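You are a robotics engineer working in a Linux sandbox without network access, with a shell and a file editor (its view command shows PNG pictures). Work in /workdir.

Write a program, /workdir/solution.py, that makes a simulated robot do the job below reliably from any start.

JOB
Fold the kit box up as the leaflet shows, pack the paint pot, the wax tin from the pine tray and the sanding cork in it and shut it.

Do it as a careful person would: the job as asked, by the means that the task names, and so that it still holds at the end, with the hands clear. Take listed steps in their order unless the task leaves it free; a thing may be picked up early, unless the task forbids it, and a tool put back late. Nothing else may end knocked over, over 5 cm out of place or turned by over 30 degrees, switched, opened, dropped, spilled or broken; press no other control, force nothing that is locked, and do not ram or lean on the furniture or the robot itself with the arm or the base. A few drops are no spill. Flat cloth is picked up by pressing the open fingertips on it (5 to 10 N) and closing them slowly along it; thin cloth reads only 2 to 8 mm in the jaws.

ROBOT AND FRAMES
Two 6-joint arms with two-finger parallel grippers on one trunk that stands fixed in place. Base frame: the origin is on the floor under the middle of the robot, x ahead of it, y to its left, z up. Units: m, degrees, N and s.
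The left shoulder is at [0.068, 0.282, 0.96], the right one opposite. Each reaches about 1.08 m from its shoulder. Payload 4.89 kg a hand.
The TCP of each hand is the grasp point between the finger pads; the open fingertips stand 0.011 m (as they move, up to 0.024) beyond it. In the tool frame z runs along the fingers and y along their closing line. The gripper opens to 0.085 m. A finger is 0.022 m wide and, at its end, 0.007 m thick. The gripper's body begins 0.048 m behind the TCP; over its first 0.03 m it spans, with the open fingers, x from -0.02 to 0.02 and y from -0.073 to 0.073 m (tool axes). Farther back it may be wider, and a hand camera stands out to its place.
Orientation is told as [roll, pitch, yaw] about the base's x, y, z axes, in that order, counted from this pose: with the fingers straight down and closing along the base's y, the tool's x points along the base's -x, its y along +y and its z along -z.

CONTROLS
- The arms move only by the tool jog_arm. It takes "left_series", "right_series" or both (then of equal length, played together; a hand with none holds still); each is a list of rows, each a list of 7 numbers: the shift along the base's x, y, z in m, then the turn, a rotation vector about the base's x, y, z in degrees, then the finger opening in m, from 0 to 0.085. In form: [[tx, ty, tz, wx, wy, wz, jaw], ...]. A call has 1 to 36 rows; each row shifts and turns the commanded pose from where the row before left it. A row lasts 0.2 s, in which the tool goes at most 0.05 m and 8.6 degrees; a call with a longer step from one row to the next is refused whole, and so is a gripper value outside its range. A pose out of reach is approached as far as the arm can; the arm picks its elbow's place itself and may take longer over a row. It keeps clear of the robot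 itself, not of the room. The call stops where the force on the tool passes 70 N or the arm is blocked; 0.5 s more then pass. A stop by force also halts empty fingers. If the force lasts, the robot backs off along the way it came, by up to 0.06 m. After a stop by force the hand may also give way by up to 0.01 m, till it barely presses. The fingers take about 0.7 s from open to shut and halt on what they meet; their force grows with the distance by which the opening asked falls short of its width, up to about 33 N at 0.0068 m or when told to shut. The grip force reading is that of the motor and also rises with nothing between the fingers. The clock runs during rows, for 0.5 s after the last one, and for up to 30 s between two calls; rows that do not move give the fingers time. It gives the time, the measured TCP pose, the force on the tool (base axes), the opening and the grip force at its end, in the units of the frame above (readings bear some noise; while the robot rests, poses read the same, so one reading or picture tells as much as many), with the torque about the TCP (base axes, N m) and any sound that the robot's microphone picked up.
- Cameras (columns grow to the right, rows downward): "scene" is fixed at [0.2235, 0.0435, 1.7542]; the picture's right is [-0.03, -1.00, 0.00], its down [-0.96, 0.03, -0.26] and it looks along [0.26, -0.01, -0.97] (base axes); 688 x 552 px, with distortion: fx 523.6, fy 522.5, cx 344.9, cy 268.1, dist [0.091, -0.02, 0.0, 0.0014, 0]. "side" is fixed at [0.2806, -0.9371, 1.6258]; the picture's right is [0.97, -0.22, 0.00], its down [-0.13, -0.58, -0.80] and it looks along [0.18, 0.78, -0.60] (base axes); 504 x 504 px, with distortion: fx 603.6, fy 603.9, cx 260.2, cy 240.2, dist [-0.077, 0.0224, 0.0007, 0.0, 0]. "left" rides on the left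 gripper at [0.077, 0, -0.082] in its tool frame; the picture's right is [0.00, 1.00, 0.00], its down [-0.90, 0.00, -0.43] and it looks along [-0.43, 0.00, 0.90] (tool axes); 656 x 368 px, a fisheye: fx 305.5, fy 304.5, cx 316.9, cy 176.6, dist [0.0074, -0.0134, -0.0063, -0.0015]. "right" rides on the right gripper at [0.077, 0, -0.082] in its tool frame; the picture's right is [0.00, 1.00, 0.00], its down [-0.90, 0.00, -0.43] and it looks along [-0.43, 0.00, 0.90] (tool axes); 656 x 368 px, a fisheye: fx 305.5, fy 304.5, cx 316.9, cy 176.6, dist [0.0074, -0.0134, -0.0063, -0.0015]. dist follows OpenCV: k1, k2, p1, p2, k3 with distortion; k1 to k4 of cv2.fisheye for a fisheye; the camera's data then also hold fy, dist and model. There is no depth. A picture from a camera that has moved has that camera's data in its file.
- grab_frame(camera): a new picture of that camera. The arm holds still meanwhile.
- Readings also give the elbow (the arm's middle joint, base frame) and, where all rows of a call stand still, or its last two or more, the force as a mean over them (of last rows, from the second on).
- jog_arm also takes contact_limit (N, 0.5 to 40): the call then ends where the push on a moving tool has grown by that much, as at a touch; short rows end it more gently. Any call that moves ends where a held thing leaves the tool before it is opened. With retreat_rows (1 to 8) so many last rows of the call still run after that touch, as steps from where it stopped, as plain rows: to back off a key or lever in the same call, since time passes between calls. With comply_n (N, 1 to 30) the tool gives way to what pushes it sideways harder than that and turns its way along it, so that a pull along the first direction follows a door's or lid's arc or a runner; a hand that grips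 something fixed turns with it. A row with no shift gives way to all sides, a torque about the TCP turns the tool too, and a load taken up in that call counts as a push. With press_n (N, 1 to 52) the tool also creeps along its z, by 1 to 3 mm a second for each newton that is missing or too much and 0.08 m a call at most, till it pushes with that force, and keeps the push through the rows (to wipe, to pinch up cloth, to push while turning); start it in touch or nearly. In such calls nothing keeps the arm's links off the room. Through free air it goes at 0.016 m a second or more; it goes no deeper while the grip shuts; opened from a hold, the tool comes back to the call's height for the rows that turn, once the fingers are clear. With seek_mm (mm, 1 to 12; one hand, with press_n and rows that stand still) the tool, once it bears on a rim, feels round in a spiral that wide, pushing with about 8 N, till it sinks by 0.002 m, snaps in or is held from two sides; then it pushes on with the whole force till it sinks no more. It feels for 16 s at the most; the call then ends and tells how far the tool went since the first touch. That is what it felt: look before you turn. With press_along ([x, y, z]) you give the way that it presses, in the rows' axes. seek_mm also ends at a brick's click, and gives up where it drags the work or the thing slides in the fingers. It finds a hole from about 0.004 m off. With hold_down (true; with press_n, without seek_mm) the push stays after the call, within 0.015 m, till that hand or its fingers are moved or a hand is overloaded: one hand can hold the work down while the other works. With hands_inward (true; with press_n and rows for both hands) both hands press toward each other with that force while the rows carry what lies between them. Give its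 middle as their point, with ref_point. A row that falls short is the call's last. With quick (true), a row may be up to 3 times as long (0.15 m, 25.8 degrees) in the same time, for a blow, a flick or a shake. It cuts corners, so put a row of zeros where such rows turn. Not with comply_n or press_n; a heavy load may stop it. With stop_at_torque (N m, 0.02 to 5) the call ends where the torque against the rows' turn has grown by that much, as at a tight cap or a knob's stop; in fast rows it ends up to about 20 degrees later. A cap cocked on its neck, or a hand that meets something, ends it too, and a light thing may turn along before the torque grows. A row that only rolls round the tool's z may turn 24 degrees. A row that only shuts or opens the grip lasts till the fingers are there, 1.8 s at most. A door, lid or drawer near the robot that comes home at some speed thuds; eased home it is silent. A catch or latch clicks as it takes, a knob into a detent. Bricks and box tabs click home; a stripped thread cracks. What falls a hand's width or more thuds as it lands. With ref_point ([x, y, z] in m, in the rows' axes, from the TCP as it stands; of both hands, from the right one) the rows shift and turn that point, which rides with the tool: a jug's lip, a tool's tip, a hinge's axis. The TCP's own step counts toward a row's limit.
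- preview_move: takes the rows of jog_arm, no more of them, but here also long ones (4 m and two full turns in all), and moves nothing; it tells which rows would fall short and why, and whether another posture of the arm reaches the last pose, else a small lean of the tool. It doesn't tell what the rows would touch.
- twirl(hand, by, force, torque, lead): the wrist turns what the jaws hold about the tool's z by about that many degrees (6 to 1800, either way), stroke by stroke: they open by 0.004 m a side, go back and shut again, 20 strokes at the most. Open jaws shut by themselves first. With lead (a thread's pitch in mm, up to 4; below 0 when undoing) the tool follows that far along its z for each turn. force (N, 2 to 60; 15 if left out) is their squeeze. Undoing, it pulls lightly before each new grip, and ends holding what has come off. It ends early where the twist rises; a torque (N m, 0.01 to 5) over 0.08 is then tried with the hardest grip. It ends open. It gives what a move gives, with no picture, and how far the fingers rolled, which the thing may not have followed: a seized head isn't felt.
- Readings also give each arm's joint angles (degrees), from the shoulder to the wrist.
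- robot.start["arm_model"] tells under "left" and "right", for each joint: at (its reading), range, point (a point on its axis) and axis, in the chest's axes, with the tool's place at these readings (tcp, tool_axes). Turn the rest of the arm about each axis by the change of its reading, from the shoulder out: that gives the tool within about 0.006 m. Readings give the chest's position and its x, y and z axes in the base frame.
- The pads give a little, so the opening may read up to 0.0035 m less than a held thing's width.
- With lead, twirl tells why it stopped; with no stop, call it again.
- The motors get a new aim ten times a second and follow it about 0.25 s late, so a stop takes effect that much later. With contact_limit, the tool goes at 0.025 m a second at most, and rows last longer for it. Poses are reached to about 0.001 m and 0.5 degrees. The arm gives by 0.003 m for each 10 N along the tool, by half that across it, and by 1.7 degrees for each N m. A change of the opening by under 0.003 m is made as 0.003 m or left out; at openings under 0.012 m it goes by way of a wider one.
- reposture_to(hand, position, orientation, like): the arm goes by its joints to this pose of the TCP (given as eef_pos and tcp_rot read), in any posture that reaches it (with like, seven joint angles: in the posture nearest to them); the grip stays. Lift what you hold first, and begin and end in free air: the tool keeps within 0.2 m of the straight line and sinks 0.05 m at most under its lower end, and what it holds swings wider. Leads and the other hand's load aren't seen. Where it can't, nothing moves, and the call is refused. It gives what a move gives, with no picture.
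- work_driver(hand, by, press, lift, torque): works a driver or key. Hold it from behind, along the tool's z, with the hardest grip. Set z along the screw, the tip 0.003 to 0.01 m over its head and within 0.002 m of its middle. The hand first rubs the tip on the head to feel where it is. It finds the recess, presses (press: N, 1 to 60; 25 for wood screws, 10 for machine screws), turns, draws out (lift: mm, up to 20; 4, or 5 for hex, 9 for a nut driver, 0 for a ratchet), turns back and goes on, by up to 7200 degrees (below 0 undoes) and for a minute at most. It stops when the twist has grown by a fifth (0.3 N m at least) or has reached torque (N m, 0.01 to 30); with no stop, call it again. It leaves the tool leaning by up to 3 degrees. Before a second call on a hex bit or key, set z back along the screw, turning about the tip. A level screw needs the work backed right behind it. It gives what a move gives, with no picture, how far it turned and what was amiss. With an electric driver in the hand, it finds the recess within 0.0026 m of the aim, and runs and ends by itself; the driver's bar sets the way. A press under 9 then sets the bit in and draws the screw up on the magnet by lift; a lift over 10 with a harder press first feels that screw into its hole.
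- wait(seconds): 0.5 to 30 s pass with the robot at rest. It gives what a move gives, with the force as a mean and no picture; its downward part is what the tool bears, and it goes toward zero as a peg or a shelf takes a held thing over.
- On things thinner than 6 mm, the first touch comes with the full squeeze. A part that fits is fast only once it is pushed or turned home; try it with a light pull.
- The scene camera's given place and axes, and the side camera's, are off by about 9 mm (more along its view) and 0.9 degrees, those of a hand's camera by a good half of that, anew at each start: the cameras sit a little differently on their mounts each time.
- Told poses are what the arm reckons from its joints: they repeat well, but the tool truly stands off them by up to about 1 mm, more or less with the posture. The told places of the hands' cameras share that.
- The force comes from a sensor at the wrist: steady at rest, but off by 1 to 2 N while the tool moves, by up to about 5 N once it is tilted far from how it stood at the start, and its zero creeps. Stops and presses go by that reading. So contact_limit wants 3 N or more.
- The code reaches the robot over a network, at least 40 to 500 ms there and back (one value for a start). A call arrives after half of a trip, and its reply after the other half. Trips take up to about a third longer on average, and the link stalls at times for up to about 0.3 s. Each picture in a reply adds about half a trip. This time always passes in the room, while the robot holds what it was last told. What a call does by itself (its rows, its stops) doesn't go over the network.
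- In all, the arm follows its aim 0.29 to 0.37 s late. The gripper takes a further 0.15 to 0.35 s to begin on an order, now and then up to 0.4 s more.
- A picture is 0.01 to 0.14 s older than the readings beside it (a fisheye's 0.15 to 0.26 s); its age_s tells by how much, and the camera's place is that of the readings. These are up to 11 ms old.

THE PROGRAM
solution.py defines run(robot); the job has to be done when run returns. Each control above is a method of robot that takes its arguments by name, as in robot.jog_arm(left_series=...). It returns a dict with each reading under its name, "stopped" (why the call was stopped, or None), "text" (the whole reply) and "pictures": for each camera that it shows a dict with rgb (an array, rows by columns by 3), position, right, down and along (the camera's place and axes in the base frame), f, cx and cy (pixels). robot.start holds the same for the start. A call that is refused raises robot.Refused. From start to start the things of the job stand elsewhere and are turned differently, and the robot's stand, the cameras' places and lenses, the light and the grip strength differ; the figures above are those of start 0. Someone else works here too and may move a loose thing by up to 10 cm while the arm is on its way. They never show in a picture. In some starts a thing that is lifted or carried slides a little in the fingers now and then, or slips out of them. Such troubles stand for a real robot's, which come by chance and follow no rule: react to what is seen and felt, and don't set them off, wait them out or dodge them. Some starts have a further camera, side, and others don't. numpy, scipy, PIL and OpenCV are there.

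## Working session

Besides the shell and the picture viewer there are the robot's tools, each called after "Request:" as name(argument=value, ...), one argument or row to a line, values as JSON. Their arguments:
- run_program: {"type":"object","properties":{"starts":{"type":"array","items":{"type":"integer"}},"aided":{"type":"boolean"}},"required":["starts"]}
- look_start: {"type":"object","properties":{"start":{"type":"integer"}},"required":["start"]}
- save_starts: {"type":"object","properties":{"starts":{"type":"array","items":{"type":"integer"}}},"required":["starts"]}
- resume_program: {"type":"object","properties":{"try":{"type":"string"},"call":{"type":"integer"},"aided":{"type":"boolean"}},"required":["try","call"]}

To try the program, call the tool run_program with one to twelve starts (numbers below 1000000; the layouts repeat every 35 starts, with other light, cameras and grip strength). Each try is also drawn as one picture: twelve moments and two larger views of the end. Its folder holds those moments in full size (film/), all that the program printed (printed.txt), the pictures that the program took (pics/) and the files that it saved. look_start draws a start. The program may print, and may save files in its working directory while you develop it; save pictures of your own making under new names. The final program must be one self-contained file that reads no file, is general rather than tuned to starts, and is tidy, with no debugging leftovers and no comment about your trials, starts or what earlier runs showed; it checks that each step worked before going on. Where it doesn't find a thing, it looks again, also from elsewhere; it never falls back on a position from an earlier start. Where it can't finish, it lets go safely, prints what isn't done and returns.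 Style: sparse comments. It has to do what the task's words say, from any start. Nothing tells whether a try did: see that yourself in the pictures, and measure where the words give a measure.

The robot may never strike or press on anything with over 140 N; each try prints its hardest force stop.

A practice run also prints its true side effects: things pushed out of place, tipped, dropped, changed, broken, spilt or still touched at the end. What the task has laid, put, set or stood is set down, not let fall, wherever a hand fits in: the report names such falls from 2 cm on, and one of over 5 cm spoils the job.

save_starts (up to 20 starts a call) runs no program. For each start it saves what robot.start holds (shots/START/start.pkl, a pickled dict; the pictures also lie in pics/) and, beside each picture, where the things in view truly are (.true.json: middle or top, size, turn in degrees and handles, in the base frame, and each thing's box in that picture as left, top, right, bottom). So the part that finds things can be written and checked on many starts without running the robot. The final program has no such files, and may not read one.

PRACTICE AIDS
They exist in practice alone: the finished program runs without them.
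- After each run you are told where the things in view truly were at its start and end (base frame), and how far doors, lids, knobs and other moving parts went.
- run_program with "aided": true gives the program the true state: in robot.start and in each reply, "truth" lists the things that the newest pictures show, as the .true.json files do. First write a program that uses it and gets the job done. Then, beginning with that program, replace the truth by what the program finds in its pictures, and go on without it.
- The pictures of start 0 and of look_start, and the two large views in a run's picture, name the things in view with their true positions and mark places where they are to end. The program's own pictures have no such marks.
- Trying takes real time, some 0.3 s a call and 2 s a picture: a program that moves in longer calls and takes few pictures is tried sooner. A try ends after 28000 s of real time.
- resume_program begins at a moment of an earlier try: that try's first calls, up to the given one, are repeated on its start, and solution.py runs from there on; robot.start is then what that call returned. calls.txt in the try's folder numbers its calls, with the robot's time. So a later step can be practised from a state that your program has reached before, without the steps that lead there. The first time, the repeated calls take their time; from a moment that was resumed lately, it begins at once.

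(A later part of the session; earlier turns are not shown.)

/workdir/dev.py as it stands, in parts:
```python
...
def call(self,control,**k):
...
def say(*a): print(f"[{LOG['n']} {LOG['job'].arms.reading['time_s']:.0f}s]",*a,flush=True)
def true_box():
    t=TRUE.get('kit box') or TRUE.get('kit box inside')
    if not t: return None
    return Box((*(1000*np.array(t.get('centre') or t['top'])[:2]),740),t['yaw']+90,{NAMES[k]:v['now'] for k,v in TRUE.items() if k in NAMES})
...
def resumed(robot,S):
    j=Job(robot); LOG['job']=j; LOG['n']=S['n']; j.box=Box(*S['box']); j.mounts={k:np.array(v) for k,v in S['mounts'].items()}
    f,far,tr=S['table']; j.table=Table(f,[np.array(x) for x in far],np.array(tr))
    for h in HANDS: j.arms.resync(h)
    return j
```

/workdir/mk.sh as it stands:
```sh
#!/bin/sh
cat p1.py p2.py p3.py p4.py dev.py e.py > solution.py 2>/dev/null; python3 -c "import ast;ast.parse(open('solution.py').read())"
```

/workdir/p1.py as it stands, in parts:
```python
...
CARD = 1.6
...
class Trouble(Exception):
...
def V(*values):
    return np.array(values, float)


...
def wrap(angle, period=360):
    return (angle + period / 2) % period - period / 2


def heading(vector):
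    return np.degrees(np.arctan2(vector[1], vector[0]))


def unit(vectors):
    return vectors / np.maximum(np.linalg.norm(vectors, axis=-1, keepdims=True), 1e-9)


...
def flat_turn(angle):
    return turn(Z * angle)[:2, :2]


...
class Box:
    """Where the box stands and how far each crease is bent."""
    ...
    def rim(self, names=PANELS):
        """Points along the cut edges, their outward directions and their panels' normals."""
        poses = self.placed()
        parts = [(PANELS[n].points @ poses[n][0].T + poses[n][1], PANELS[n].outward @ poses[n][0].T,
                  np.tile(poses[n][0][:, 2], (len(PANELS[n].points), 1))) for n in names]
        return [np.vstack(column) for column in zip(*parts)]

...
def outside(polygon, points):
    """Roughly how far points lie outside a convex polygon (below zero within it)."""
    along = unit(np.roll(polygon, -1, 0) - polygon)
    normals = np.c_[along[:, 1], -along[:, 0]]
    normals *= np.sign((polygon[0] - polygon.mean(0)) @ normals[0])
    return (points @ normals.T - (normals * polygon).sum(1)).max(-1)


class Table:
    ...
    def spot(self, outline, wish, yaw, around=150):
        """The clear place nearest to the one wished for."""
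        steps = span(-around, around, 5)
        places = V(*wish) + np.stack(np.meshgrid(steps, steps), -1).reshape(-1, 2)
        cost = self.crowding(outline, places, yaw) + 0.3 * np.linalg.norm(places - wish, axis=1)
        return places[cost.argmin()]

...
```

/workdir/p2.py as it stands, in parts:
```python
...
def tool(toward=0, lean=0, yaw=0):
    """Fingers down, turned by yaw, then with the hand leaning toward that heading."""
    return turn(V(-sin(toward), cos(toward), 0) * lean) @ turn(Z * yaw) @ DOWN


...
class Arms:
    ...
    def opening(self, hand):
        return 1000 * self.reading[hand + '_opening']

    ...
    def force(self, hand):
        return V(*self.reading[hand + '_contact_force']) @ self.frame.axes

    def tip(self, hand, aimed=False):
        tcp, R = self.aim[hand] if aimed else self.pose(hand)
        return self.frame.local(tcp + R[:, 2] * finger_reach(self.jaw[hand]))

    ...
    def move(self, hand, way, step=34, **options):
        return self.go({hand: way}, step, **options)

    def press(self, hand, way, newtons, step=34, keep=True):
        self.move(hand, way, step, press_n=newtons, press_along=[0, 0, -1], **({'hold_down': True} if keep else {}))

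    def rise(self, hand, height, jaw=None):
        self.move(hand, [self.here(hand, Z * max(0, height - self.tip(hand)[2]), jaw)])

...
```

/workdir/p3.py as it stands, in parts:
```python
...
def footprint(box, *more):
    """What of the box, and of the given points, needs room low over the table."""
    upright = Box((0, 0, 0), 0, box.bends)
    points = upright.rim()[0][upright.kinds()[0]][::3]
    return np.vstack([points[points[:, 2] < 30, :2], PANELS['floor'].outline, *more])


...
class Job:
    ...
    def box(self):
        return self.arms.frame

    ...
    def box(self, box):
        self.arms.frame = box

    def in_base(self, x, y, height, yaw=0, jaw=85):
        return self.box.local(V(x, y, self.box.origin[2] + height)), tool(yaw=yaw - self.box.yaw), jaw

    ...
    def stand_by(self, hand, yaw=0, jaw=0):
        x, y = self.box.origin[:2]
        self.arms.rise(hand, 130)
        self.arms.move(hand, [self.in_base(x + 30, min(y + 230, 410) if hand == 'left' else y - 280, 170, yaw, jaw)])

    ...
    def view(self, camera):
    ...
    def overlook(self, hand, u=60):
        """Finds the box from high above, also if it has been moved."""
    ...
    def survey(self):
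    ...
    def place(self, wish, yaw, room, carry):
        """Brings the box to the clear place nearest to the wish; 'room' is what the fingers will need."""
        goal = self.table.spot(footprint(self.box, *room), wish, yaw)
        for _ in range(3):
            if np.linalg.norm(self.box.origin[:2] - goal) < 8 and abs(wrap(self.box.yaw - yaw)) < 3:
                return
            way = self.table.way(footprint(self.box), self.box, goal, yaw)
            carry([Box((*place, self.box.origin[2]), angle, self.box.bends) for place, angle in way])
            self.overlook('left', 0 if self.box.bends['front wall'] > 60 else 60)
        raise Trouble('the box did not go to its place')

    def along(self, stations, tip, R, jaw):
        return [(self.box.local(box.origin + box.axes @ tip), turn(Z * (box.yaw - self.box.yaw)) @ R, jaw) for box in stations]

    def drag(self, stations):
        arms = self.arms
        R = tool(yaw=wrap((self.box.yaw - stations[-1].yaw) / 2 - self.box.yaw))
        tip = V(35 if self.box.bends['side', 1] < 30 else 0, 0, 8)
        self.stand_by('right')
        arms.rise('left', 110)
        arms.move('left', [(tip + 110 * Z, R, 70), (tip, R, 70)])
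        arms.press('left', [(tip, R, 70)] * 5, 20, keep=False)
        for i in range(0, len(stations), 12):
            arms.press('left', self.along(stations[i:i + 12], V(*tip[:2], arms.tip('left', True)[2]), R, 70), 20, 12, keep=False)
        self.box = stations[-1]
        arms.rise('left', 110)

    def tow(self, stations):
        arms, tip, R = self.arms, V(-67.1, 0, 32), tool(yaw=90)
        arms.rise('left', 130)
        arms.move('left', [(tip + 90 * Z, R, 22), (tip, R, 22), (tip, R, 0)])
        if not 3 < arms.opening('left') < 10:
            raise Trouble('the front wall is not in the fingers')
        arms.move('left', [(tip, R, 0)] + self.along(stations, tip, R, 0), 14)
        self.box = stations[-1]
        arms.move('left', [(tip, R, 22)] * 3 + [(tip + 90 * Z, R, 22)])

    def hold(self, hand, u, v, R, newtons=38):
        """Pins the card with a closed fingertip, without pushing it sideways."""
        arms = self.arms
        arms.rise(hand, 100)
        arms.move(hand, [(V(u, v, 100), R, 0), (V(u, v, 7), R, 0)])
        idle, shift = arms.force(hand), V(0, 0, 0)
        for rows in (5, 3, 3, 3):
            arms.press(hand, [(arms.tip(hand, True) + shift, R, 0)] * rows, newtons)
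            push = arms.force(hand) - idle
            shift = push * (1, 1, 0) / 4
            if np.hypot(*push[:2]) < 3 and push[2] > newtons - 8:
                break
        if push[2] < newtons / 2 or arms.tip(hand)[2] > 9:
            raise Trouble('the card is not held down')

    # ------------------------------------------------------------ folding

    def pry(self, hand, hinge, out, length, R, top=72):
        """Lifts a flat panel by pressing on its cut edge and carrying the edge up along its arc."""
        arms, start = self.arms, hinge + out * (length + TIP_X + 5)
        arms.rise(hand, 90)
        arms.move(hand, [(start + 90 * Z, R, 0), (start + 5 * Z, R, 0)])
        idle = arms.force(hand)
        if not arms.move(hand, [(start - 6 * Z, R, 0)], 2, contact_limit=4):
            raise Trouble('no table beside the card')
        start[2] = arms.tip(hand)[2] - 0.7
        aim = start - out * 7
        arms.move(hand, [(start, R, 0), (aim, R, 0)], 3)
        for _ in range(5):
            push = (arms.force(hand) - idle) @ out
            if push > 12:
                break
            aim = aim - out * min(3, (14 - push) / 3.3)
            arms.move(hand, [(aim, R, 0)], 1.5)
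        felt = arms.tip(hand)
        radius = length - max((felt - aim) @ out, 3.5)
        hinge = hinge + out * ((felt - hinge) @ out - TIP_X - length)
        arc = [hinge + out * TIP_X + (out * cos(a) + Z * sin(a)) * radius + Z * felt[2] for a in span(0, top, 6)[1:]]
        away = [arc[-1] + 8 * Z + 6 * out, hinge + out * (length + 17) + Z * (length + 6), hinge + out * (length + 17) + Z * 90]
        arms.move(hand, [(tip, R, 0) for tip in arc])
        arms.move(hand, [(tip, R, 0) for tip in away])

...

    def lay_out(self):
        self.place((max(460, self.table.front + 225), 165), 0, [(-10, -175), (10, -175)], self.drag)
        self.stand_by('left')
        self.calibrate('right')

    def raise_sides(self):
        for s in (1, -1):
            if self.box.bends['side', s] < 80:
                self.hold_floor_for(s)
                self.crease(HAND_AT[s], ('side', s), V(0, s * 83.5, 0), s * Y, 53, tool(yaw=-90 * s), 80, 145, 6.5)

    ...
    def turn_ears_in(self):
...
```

```bash
cd /workdir; cat > st.py <<'E'
import sys,pickle,glob
d=glob.glob(f'runs/{sys.argv[1]}_*')[0]; S=pickle.load(open(f'{d}/state_{sys.argv[2]}.pkl','rb'))
import numpy as np
S['box']=(S['box'][0],float(S['box'][1]),{k:float(v) for k,v in S['box'][2].items()})
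open('s.py','w').write('S='+repr(S)+'\n'); print(d.split('/')[1],'call',S['n'])
E
python3 st.py 032 survey; sed -i 's/dev.py e.py/dev.py s.py e.py/' mk.sh
cat > e.py <<'E'
def run(robot):
    j=resumed(robot,S); a=j.arms; h='left'
    def rep(w):
        a.call('grab_frame',camera='scene'); t=true_box()
        say(w,a.tip(h),a.force(h),np.array(a.reading[h+'_ft_torque'])*1000,round(a.opening(h),1),t.origin,wrap(t.yaw))
    def down(p,R,jaw,d):
        a.move(h,[(p+100*Z,R,jaw),(p+7*Z,R,jaw)]); a.move(h,[(p-4*Z,R,jaw)],2,contact_limit=4); q=a.tip(h)-d*Z
        a.move(h,[(q,R,jaw)],2); rep('down'); return q
    R=tool(yaw=-90); q=down(V(0,0,0),R,85,6)
    a.move(h,[(q+V(0,20,0),R,85)],8); rep('shift')
    a.move(h,[(q+V(0,20,0),tool(yaw=-110),85)]); rep('turn floor')
    a.rise(h,60); j.box=true_box()
    R=tool(yaw=-90); q=down(V(0,110,0),R,85,6)
    a.move(h,[(q,tool(yaw=-110),85)]); rep('turn side')
    a.move(h,[(q+V(0,-30,0),tool(yaw=-130),85)]); rep('turn side+shift')
    a.rise(h,60); j.box=true_box()
    R=tool(yaw=0); q=down(V(96,0,0),R,85,6)
    a.move(h,[(q,tool(yaw=-20),85)]); rep('turn back')
    a.rise(h,60)
E
./mk.sh
```

```text
032_start16 call 23
```

Request:
resume_program(
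  try="032_start16",
  call=23,
  aided=true,
)

```text
start 16: the program ran to its end; ended at 79 s after 25 calls; force stops 0; side effects: none; picture: runs/033_start16/film.png
truly, at the start (base frame, m): kit box middle [0.522, 0.166, 0.741], turned 9.0 degrees; paint pot middle [0.321, -0.173, 0.756], turned -79.0 degrees; kit box inside top [0.522, 0.167, 0.742], turned 9.0 degrees; wax tin middle [0.396, -0.159, 0.754], turned -79.0 degrees; sanding cork middle [0.472, -0.144, 0.754], turned -79.0 degrees; kit box back wall middle [0.508, 0.261, 0.741], turned to -0.0 degrees (shut 90.0, open 0.0); kit box right side middle [0.631, 0.183, 0.741], turned to -0.0 degrees (shut 90.0, open 0.0); kit box left side middle [0.414, 0.149, 0.741], turned to -0.0 degrees (shut 90.0, open 0.0); kit box front wall middle [0.537, 0.071, 0.741], turned to -0.0 degrees (shut 90.0, open 0.0); kit box right back ear middle [0.616, 0.277, 0.741], turned to 0.0 degrees (shut 90.0, open 0.0); kit box left back ear middle [0.399, 0.244, 0.741], turned to 0.0 degrees (shut 90.0, open 0.0); kit box wall top middle [0.541, 0.043, 0.741], turned to -0.0 degrees (shut 90.0, open 0.0); kit box right front ear middle [0.646, 0.088, 0.741], turned to -0.0 degrees (shut 90.0, open 0.0); kit box lid middle [0.493, 0.353, 0.741], turned to 0.0 degrees (shut 90.0, open 0.0); kit box left front ear middle [0.429, 0.054, 0.741], turned to -0.0 degrees (shut 90.0, open 0.0); kit box inner wall middle [0.546, 0.015, 0.741], turned to 0.0 degrees (shut 90.0, open 0.0)
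truly, at the end (base frame, m): kit box middle [0.521, 0.147, 0.741], turned -3.0 degrees; paint pot middle [0.321, -0.173, 0.756], turned -79.0 degrees; kit box inside top [0.521, 0.148, 0.742], turned -3.0 degrees; wax tin middle [0.396, -0.159, 0.754], turned -79.0 degrees; sanding cork middle [0.472, -0.144, 0.754], turned -79.0 degrees; kit box back wall middle [0.527, 0.243, 0.741], turned to -0.0 degrees (shut 90.0, open 0.0); kit box lid middle [0.532, 0.335, 0.741], turned to 0.0 degrees (shut 90.0, open 0.0); kit box right back ear middle [0.636, 0.236, 0.741], turned to 0.0 degrees (shut 90.0, open 0.0); kit box left back ear middle [0.417, 0.249, 0.741], turned to 0.0 degrees (shut 90.0, open 0.0); kit box right lid wing middle [0.632, 0.333, 0.741], turned to 0.0 degrees (shut 90.0, open 0.0); kit box left lid wing middle [0.432, 0.345, 0.741], turned to 0.0 degrees (shut 90.0, open 0.0); kit box right side middle [0.631, 0.141, 0.741], turned to 0.0 degrees (shut 90.0, open 0.0); kit box left side middle [0.411, 0.153, 0.741], turned to 0.0 degrees (shut 90.0, open 0.0); kit box lid flap middle [0.537, 0.424, 0.741], turned to 0.0 degrees (shut 90.0, open 0.0); kit box front wall middle [0.515, 0.051, 0.741], turned to 0.0 degrees (shut 90.0, open 0.0); kit box right front ear middle [0.625, 0.044, 0.741], turned to 0.0 degrees (shut 90.0, open 0.0)
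truly, parts that move: kit box back wall turns from 90 (shut) to 0 (open) degrees: -0 at the start, -0 to -0 on the way, -0 at the end; kit box right side turns from 90 (shut) to 0 (open) degrees: -0 at the start, -0 to -0 on the way, 0 at the end; kit box left side turns from 90 (shut) to 0 (open) degrees: -0 at the start, -0 to -0 on the way, 0 at the end; kit box front wall turns from 90 (shut) to 0 (open) degrees: -0 at the start, -0 to 0.1 on the way, 0 at the end; kit box right back ear turns from 90 (shut) to 0 (open) degrees: 0 at the start, 0 to 0 on the way, 0 at the end; kit box left back ear turns from 90 (shut) to 0 (open) degrees: 0 at the start, 0 to 0 on the way, 0 at the end; kit box wall top turns from 90 (shut) to 0 (open) degrees: -0 at the start, -0 to -0 on the way, 0 at the end; kit box right front ear turns from 90 (shut) to 0 (open) degrees: -0 at the start, -0 to -0 on the way, 0 at the end
[27 48s] down [ 0.4 -1.1  1.6] [ 0.1  3.  15.3] [240. 110. -10.] 85.5 [522. 166. 740.] 99.0
[29 50s] shift [ 0.2 16.5  1.1] [ 0.2 -5.  13. ] [ 20. 140. -10.] 85.9 [506. 163. 740.] 99.0
[31 52s] turn floor [-0.7 18.3  0.2] [-2.4 -1.5 10.1] [-120.   70.  280.] 87.0 [504. 164. 740.] 98.0
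[36 60s] down [ -0.7 110.5   1.7] [ 0.8  2.5 14.6] [160.  80.  20.] 85.5 [504. 164. 740.] 98.0
[38 62s] turn side [ -1.1 109.6   0.5] [-1.5 -0.3 11.9] [ 90.  20. 310.] 87.0 [504. 161. 740.] 97.0
[40 65s] turn side+shift [-1.  80.8  0.7] [-0.3  5.  11.2] [-250.  140.    0.] 86.6 [523. 147. 740.] 87.0
[45 75s] down [95.8  0.1  1.6] [ 2.9  2.9 12.9] [120.  70.  10.] 85.5 [523. 147. 740.] 87.0
[47 77s] turn back [94.9 -0.9  0.7] [-0.5 -0.4 11. ] [ 60. 110. 320.] 86.6 [521. 147. 740.] 87.0
```

```bash
cd /workdir
python3 - <<'E'
s=open('p3.py').read()
a=s.index("    def drag(self, stations):"); b=s.index("    def tow(self")
s=s[:a]+'''    def drag(self, stations):
        """Slides the flat card under the open fingertips, by the panel that is least likely to slip."""
        grips = [(V(0, 0, 0), 0, 108), (V(277, 0, 0), 0, 73)]
        for s in (1, -1):
            grips.append((V(188, s * 96, 0), 90, 60))
            if self.box.bends['side', s] < 10:
                grips.append((V(0, s * 110, 0), 90, 72))
        turns = np.radians(np.abs(np.diff([box.yaw for box in [self.box] + stations])))

        def cost(grip):
            tip, _, spread = grip
            path = np.array([box.origin + box.axes @ tip for box in [self.box] + stations])
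            travel = np.linalg.norm(np.diff(path, axis=0), axis=1) + 0.01
            strain = np.hypot(travel, turns * spread**2 / 46) / np.hypot(travel, turns * spread)
            x, y = path[:, 0], path[:, 1]
            room = np.min([x - max(300, self.table.front + 60), np.interp(y, *self.table.far) - 70 - x,
                           420 - y, np.hypot(x - 60, y - 420) - 310])
            return 100 * (np.maximum(strain - 1.05, 0) * turns).sum() + 3 * max(0, -room) + 0.002 * np.linalg.norm(tip)

        arms, (tip, yaw, _) = self.arms, min(grips, key=cost)
        halfway = (self.box.yaw + stations[-1].yaw) / 2
        R = tool(yaw=wrap(halfway + yaw, 180) - halfway)
        arms.rise('left', 110)
        arms.move('left', [(tip + 110 * Z, R, 85), (tip + 7 * Z, R, 85)])
        if not arms.move('left', [(tip - 5 * Z, R, 85)], 2, contact_limit=4):
            raise Trouble('the card was not felt')
        tip = tip + Z * (arms.tip('left')[2] - 9)
        arms.move('left', [(tip, R, 85)] * 2 + self.along(stations, tip, R, 85), 12)
        self.box = stations[-1]
        arms.rise('left', 110)

    def draw_out(self):
        """Where the tray stands on the blank, holds the tray by its far rim and draws the blank out."""
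        tray, outline = self.table.tray, footprint(self.box)
        if outside(tray, self.box.origin[:2] + outline @ flat_turn(self.box.yaw).T).min() > 3:
            return
        goal = self.table.spot(outline, self.box.origin[:2], self.box.yaw)
        rims = (tray + np.roll(tray, 1, 0)) / 2
        outward = unit(rims - tray.mean(0))
        far = (outward @ (goal - self.box.origin[:2])).argmin()
        tip, R, _ = self.in_base(*(rims[far] + outward[far]), 0, (heading(outward[far]) + 200) % 360 - 20)
        self.hold('right', *tip[:2], R, 15, height=12)
        self.drag([Box((*goal, self.box.origin[2]), self.box.yaw)])
        self.stand_by('right')
        self.overlook('left')

'''+s[b:]
s=s.replace("def hold(self, hand, u, v, R, newtons=38):","def hold(self, hand, u, v, R, newtons=38, height=CARD):")
s=s.replace("(V(u, v, 7), R, 0)])\n        idle","(V(u, v, height + 6), R, 0)])\n        idle")
s=s.replace("arms.tip(hand)[2] > 9:","arms.tip(hand)[2] > height + 8:")
s=s.replace("""    def lay_out(self):
""","""    def lay_out(self):
        self.draw_out()
""")
s=s.replace("""        for _ in range(3):
            if np.linalg.norm(self.box.origin[:2] - goal) < 8 and abs(wrap(self.box.yaw - yaw)) < 3:
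                return
            way""","""        for _ in range(5):
            if np.linalg.norm(self.box.origin[:2] - goal) < 8 and abs(wrap(self.box.yaw - yaw)) < 3:
                return
            self.stand_by('right')
            way""")
s=s.replace("self.box.origin[2]), angle, self.box.bends)","self.box.origin[2]), angle, self.box.bends)")
open('p3.py','w').write(s)
s=open('p2.py').read()
s=s.replace('''    def press(self, hand, way, newtons, step=34, keep=True):
        self.move(hand, way, step, press_n=newtons, press_along=[0, 0, -1], **({'hold_down': True} if keep else {}))
''','''    def press(self, hand, way, newtons):
        self.move(hand, way, press_n=newtons, press_along=[0, 0, -1], hold_down=True)
''')
open('p2.py','w').write(s)
E
cat > e.py <<'E'
def run(robot):
    j=Job(robot); LOG['job']=j
    try:
        j.survey(); say(j.table.front); j.lay_out(); j.raise_sides(); j.turn_ears_in()
    except Trouble as e: say('END',e); j.view('scene')
E
./mk.sh
```

```text
(no output)
```

Request:
run_program(
  starts=[21,16],
  aided=true,
)

```text
start 21: the program ran to its end; ended at 190 s after 116 calls; force stops 0; side effects: none; picture: runs/034_start21/film.png
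truly, at the start (base frame, m): kit box middle [0.48, 0.079, 0.741], turned -57.0 degrees; paint pot middle [0.38, -0.105, 0.758], turned -96.0 degrees; kit box inside top [0.481, 0.08, 0.742], turned -57.0 degrees; wax tin middle [0.456, -0.113, 0.755], turned -96.0 degrees; sanding cork middle [0.534, -0.12, 0.755], turned -96.0 degrees; kit box back wall middle [0.561, 0.132, 0.741], turned to -0.0 degrees (shut 90.0, open 0.0); kit box left back ear middle [0.501, 0.223, 0.741], turned to -0.0 degrees (shut 90.0, open 0.0); kit box lid middle [0.639, 0.182, 0.741], turned to 0.0 degrees (shut 90.0, open 0.0); kit box left side middle [0.421, 0.172, 0.741], turned to -0.0 degrees (shut 90.0, open 0.0); kit box left lid wing middle [0.587, 0.268, 0.741], turned to 0.0 degrees (shut 90.0, open 0.0); kit box right back ear middle [0.62, 0.039, 0.741], turned to 0.0 degrees (shut 90.0, open 0.0); pine tray middle [0.458, -0.113, 0.747], turned -96.0 degrees; kit box right side middle [0.54, -0.013, 0.741], turned to -0.1 degrees (shut 90.0, open 0.0); kit box right lid wing middle [0.696, 0.1, 0.741], turned to 0.0 degrees (shut 90.0, open 0.0); kit box front wall middle [0.4, 0.027, 0.741], turned to -0.0 degrees (shut 90.0, open 0.0); kit box lid flap middle [0.713, 0.23, 0.741], turned to 0.0 degrees (shut 90.0, open 0.0)
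truly, at the end (base frame, m): kit box middle [0.468, 0.165, 0.741], turned -90.0 degrees; paint pot middle [0.38, -0.106, 0.756], turned -96.0 degrees; kit box inside top [0.47, 0.165, 0.742], turned -90.0 degrees; wax tin middle [0.455, -0.113, 0.754], turned -96.0 degrees; sanding cork middle [0.533, -0.121, 0.754], turned -96.0 degrees; kit box left side middle [0.469, 0.251, 0.767], turned to 84.4 degrees (shut 90.0, open 0.0); kit box right side middle [0.468, 0.055, 0.741], turned to 0.0 degrees (shut 90.0, open 0.0); kit box left back ear middle [0.564, 0.251, 0.767], turned to -1.0 degrees (shut 90.0, open 0.0); kit box left front ear middle [0.372, 0.252, 0.767], turned to -1.0 degrees (shut 90.0, open 0.0); kit box front wall middle [0.372, 0.165, 0.741], turned to 0.0 degrees (shut 90.0, open 0.0); kit box back wall middle [0.565, 0.164, 0.741], turned to -0.0 degrees (shut 90.0, open 0.0); kit box right front ear middle [0.371, 0.056, 0.741], turned to 0.0 degrees (shut 90.0, open 0.0); kit box right back ear middle [0.563, 0.055, 0.741], turned to 0.1 degrees (shut 90.0, open 0.0); kit box wall top middle [0.343, 0.166, 0.741], turned to 0.0 degrees (shut 90.0, open 0.0); kit box inner wall middle [0.315, 0.166, 0.741], turned to -0.0 degrees (shut 90.0, open 0.0); kit box lid middle [0.657, 0.164, 0.741], turned to 0.0 degrees (shut 90.0, open 0.0)
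truly, parts that move: kit box back wall turns from 90 (shut) to 0 (open) degrees: -0 at the start, -0 to -0 on the way, -0 at the end; kit box left back ear turns from 90 (shut) to 0 (open) degrees: -0 at the start, -11.7 to -0 on the way, -1 at the end; kit box lid turns from 90 (shut) to 0 (open) degrees: 0 at the start, 0 to 0 on the way, 0 at the end; kit box left side turns from 90 (shut) to 0 (open) degrees: -0 at the start, -0 to 143.5 on the way, 84.4 at the end; kit box left lid wing turns from 90 (shut) to 0 (open) degrees: 0 at the start, 0 to 0 on the way, 0 at the end; kit box right back ear turns from 90 (shut) to 0 (open) degrees: 0 at the start, 0 to 0.1 on the way, 0.1 at the end; kit box right side turns from 90 (shut) to 0 (open) degrees: -0.1 at the start, -0.1 to 0.1 on the way, 0 at the end; kit box right lid wing turns from 90 (shut) to 0 (open) degrees: 0 at the start, 0 to 0 on the way, 0 at the end
[6 8s] overl 482,78,33 err 2.4,-0.7,-0.4
[12 19s] overl 482,78,33 err 2.3,-0.7,-0.4
[21 32s] calib 482,78,34 err 1.5,-0.6,0.6
[21 32s] left [ 3.2 -0.5 -1.4  0.1 -0.2 -1. ] z 740.2
[23 35s] == survey
[23 35s] 241.0
[39 64s] overl 484,116,32 err 1.4,-1.6,0.3
[51 84s] overl 473,158,3 err 1.3,-1.8,1.1
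[63 103s] overl 469,164,0 err 1.0,-1.6,0.4
[69 112s] overr 471,167,-0 err 3.1,0.5,-0.4
[78 124s] calib 470,166,-0 err 1.7,0.5,-0.2
[78 124s] right [ 0.7  1.8 -1.2  0.4 -0.  -0.1] z 740.2
[78 124s] == lay_out
[90 141s] lookl 471,165,0 err 2.4,-1.2,0.5
[99 155s] lookl 472,164,0 err 2.5,-1.6,0.4 sL=5(8)
[108 169s] lookl 472,164,0 err 2.7,-1.1,0.4 sL=35(35)
[113 187s] lookl 472,164,0 err 2.7,-0.6,0.3 sL=84(84)
[115 190s] TROUBLE in raise_sides the right hand fell short by 9 mm tips [ -1.  129.3 109.5] [ -5.4 -26.7 102.2]
[115 190s] END the right hand fell short by 9 mm

start 16: the program ran to its end; ended at 393 s after 172 calls; force stops 0; side effects: kit box is still touched; picture: runs/034_start16/film.png
truly, at the start (base frame, m): kit box middle [0.522, 0.166, 0.741], turned 9.0 degrees; paint pot middle [0.321, -0.173, 0.756], turned -79.0 degrees; kit box inside top [0.522, 0.167, 0.742], turned 9.0 degrees; wax tin middle [0.396, -0.159, 0.754], turned -79.0 degrees; sanding cork middle [0.472, -0.144, 0.754], turned -79.0 degrees; kit box back wall middle [0.508, 0.261, 0.741], turned to -0.0 degrees (shut 90.0, open 0.0); kit box right side middle [0.631, 0.183, 0.741], turned to -0.0 degrees (shut 90.0, open 0.0); kit box left side middle [0.414, 0.149, 0.741], turned to -0.0 degrees (shut 90.0, open 0.0); kit box front wall middle [0.537, 0.071, 0.741], turned to -0.0 degrees (shut 90.0, open 0.0); kit box right back ear middle [0.616, 0.277, 0.741], turned to 0.0 degrees (shut 90.0, open 0.0); kit box left back ear middle [0.399, 0.244, 0.741], turned to 0.0 degrees (shut 90.0, open 0.0); kit box wall top middle [0.541, 0.043, 0.741], turned to -0.0 degrees (shut 90.0, open 0.0); kit box right front ear middle [0.646, 0.088, 0.741], turned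 to -0.0 degrees (shut 90.0, open 0.0); kit box lid middle [0.493, 0.353, 0.741], turned to 0.0 degrees (shut 90.0, open 0.0); kit box left front ear middle [0.429, 0.054, 0.741], turned to -0.0 degrees (shut 90.0, open 0.0); kit box inner wall middle [0.546, 0.015, 0.741], turned to 0.0 degrees (shut 90.0, open 0.0)
truly, at the end (base frame, m): kit box middle [0.467, 0.166, 0.741], turned -91.0 degrees; kit box inside top [0.469, 0.166, 0.742], turned -91.0 degrees; wax tin middle [0.396, -0.159, 0.754], turned -79.0 degrees; sanding cork middle [0.472, -0.144, 0.754], turned -79.0 degrees; kit box right side middle [0.466, 0.077, 0.767], turned to 78.5 degrees (shut 90.0, open 0.0); kit box right front ear middle [0.398, 0.107, 0.773], turned to 88.1 degrees (shut 90.0, open 0.0); kit box right back ear middle [0.534, 0.104, 0.772], turned to 89.2 degrees (shut 90.0, open 0.0); kit box front wall middle [0.371, 0.168, 0.741], turned to -0.0 degrees (shut 90.0, open 0.0); kit box back wall middle [0.564, 0.165, 0.741], turned to 0.0 degrees (shut 90.0, open 0.0); kit box left side middle [0.469, 0.255, 0.767], turned to 78.3 degrees (shut 90.0, open 0.0); kit box left front ear middle [0.401, 0.227, 0.773], turned to 89.6 degrees (shut 90.0, open 0.0); kit box left back ear middle [0.536, 0.226, 0.772], turned to 89.7 degrees (shut 90.0, open 0.0); kit box wall top middle [0.342, 0.168, 0.741], turned to 0.0 degrees (shut 90.0, open 0.0); kit box inner wall middle [0.314, 0.168, 0.741], turned to -0.0 degrees (shut 90.0, open 0.0); kit box lid middle [0.656, 0.164, 0.741], turned to -0.0 degrees (shut 90.0, open 0.0); kit box right lid wing middle [0.658, 0.063, 0.741], turned to 0.0 degrees (shut 90.0, open 0.0)
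truly, parts that move: kit box back wall turns from 90 (shut) to 0 (open) degrees: -0 at the start, -0 to -0 on the way, 0 at the end; kit box right side turns from 90 (shut) to 0 (open) degrees: -0 at the start, -0 to 143.3 on the way, 78.5 at the end; kit box left side turns from 90 (shut) to 0 (open) degrees: -0 at the start, -0 to 143.1 on the way, 78.3 at the end; kit box front wall turns from 90 (shut) to 0 (open) degrees: -0 at the start, -0 to -0 on the way, -0 at the end; kit box right back ear turns from 90 (shut) to 0 (open) degrees: 0 at the start, -11.3 to 156 on the way, 89.2 at the end; kit box left back ear turns from 90 (shut) to 0 (open) degrees: 0 at the start, -10.9 to 156.5 on the way, 89.7 at the end; kit box wall top turns from 90 (shut) to 0 (open) degrees: -0 at the start, -0 to -0 on the way, 0 at the end; kit box right front ear turns from 90 (shut) to 0 (open) degrees: -0 at the start, -11.3 to 154 on the way, 88.1 at the end
[6 9s] overl 524,166,99 err 1.6,-0.5,-0.2
[12 21s] overl 524,165,99 err 1.8,-0.6,-0.2
[21 36s] calib 523,168,99 err 1.0,2.3,0.5
[21 36s] left [ 2.  -1.4 -2.8 -0.2  0.1 -0.7] z 740.1
[23 40s] == survey
[23 40s] 239.0
[36 72s] overl 484,159,5 err 0.5,1.0,1.0
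[48 95s] overl 467,167,-0 err 0.4,0.7,0.7
[54 104s] overr 465,159,-1 err -2.4,-6.7,0.5
[63 119s] calib 465,165,1 err -2.0,-0.8,1.8
[63 119s] right [ 5.1  0.8  0.6  0.   0.5 -1.2] z 740.1
[63 119s] == lay_out
[75 139s] lookl 469,168,-0 err 1.7,1.6,0.8
[85 157s] lookl 470,167,-0 err 2.6,0.8,0.8 sL=34(35)
[90 175s] lookl 469,167,-0 err 2.3,1.2,0.7 sL=83(84)
[102 194s] lookr 462,166,1 err -5.1,1.1,1.7
[112 212s] lookr 461,167,1 err -5.8,0.7,1.8 sR=34(35)
[117 230s] lookr 462,166,1 err -5.0,0.2,1.9 sR=84(84)
[117 230s] == raise_sides
[127 248s] lookr 463,166,1 err -3.7,0.1,1.8 eRb=-3(-1)
[144 310s] lookr 464,166,1 err -3.2,0.4,1.9 sR=79(78) eRb=92(89) eRf=88(88)
[155 328s] lookl 469,167,-0 err 2.2,1.5,1.0 eLb=-9(-1)
[172 392s] lookl 469,168,-0 err 2.4,1.5,1.0 sL=78(78) eLb=93(90) eLf=90(90)
[172 392s] == turn_ears_in
```

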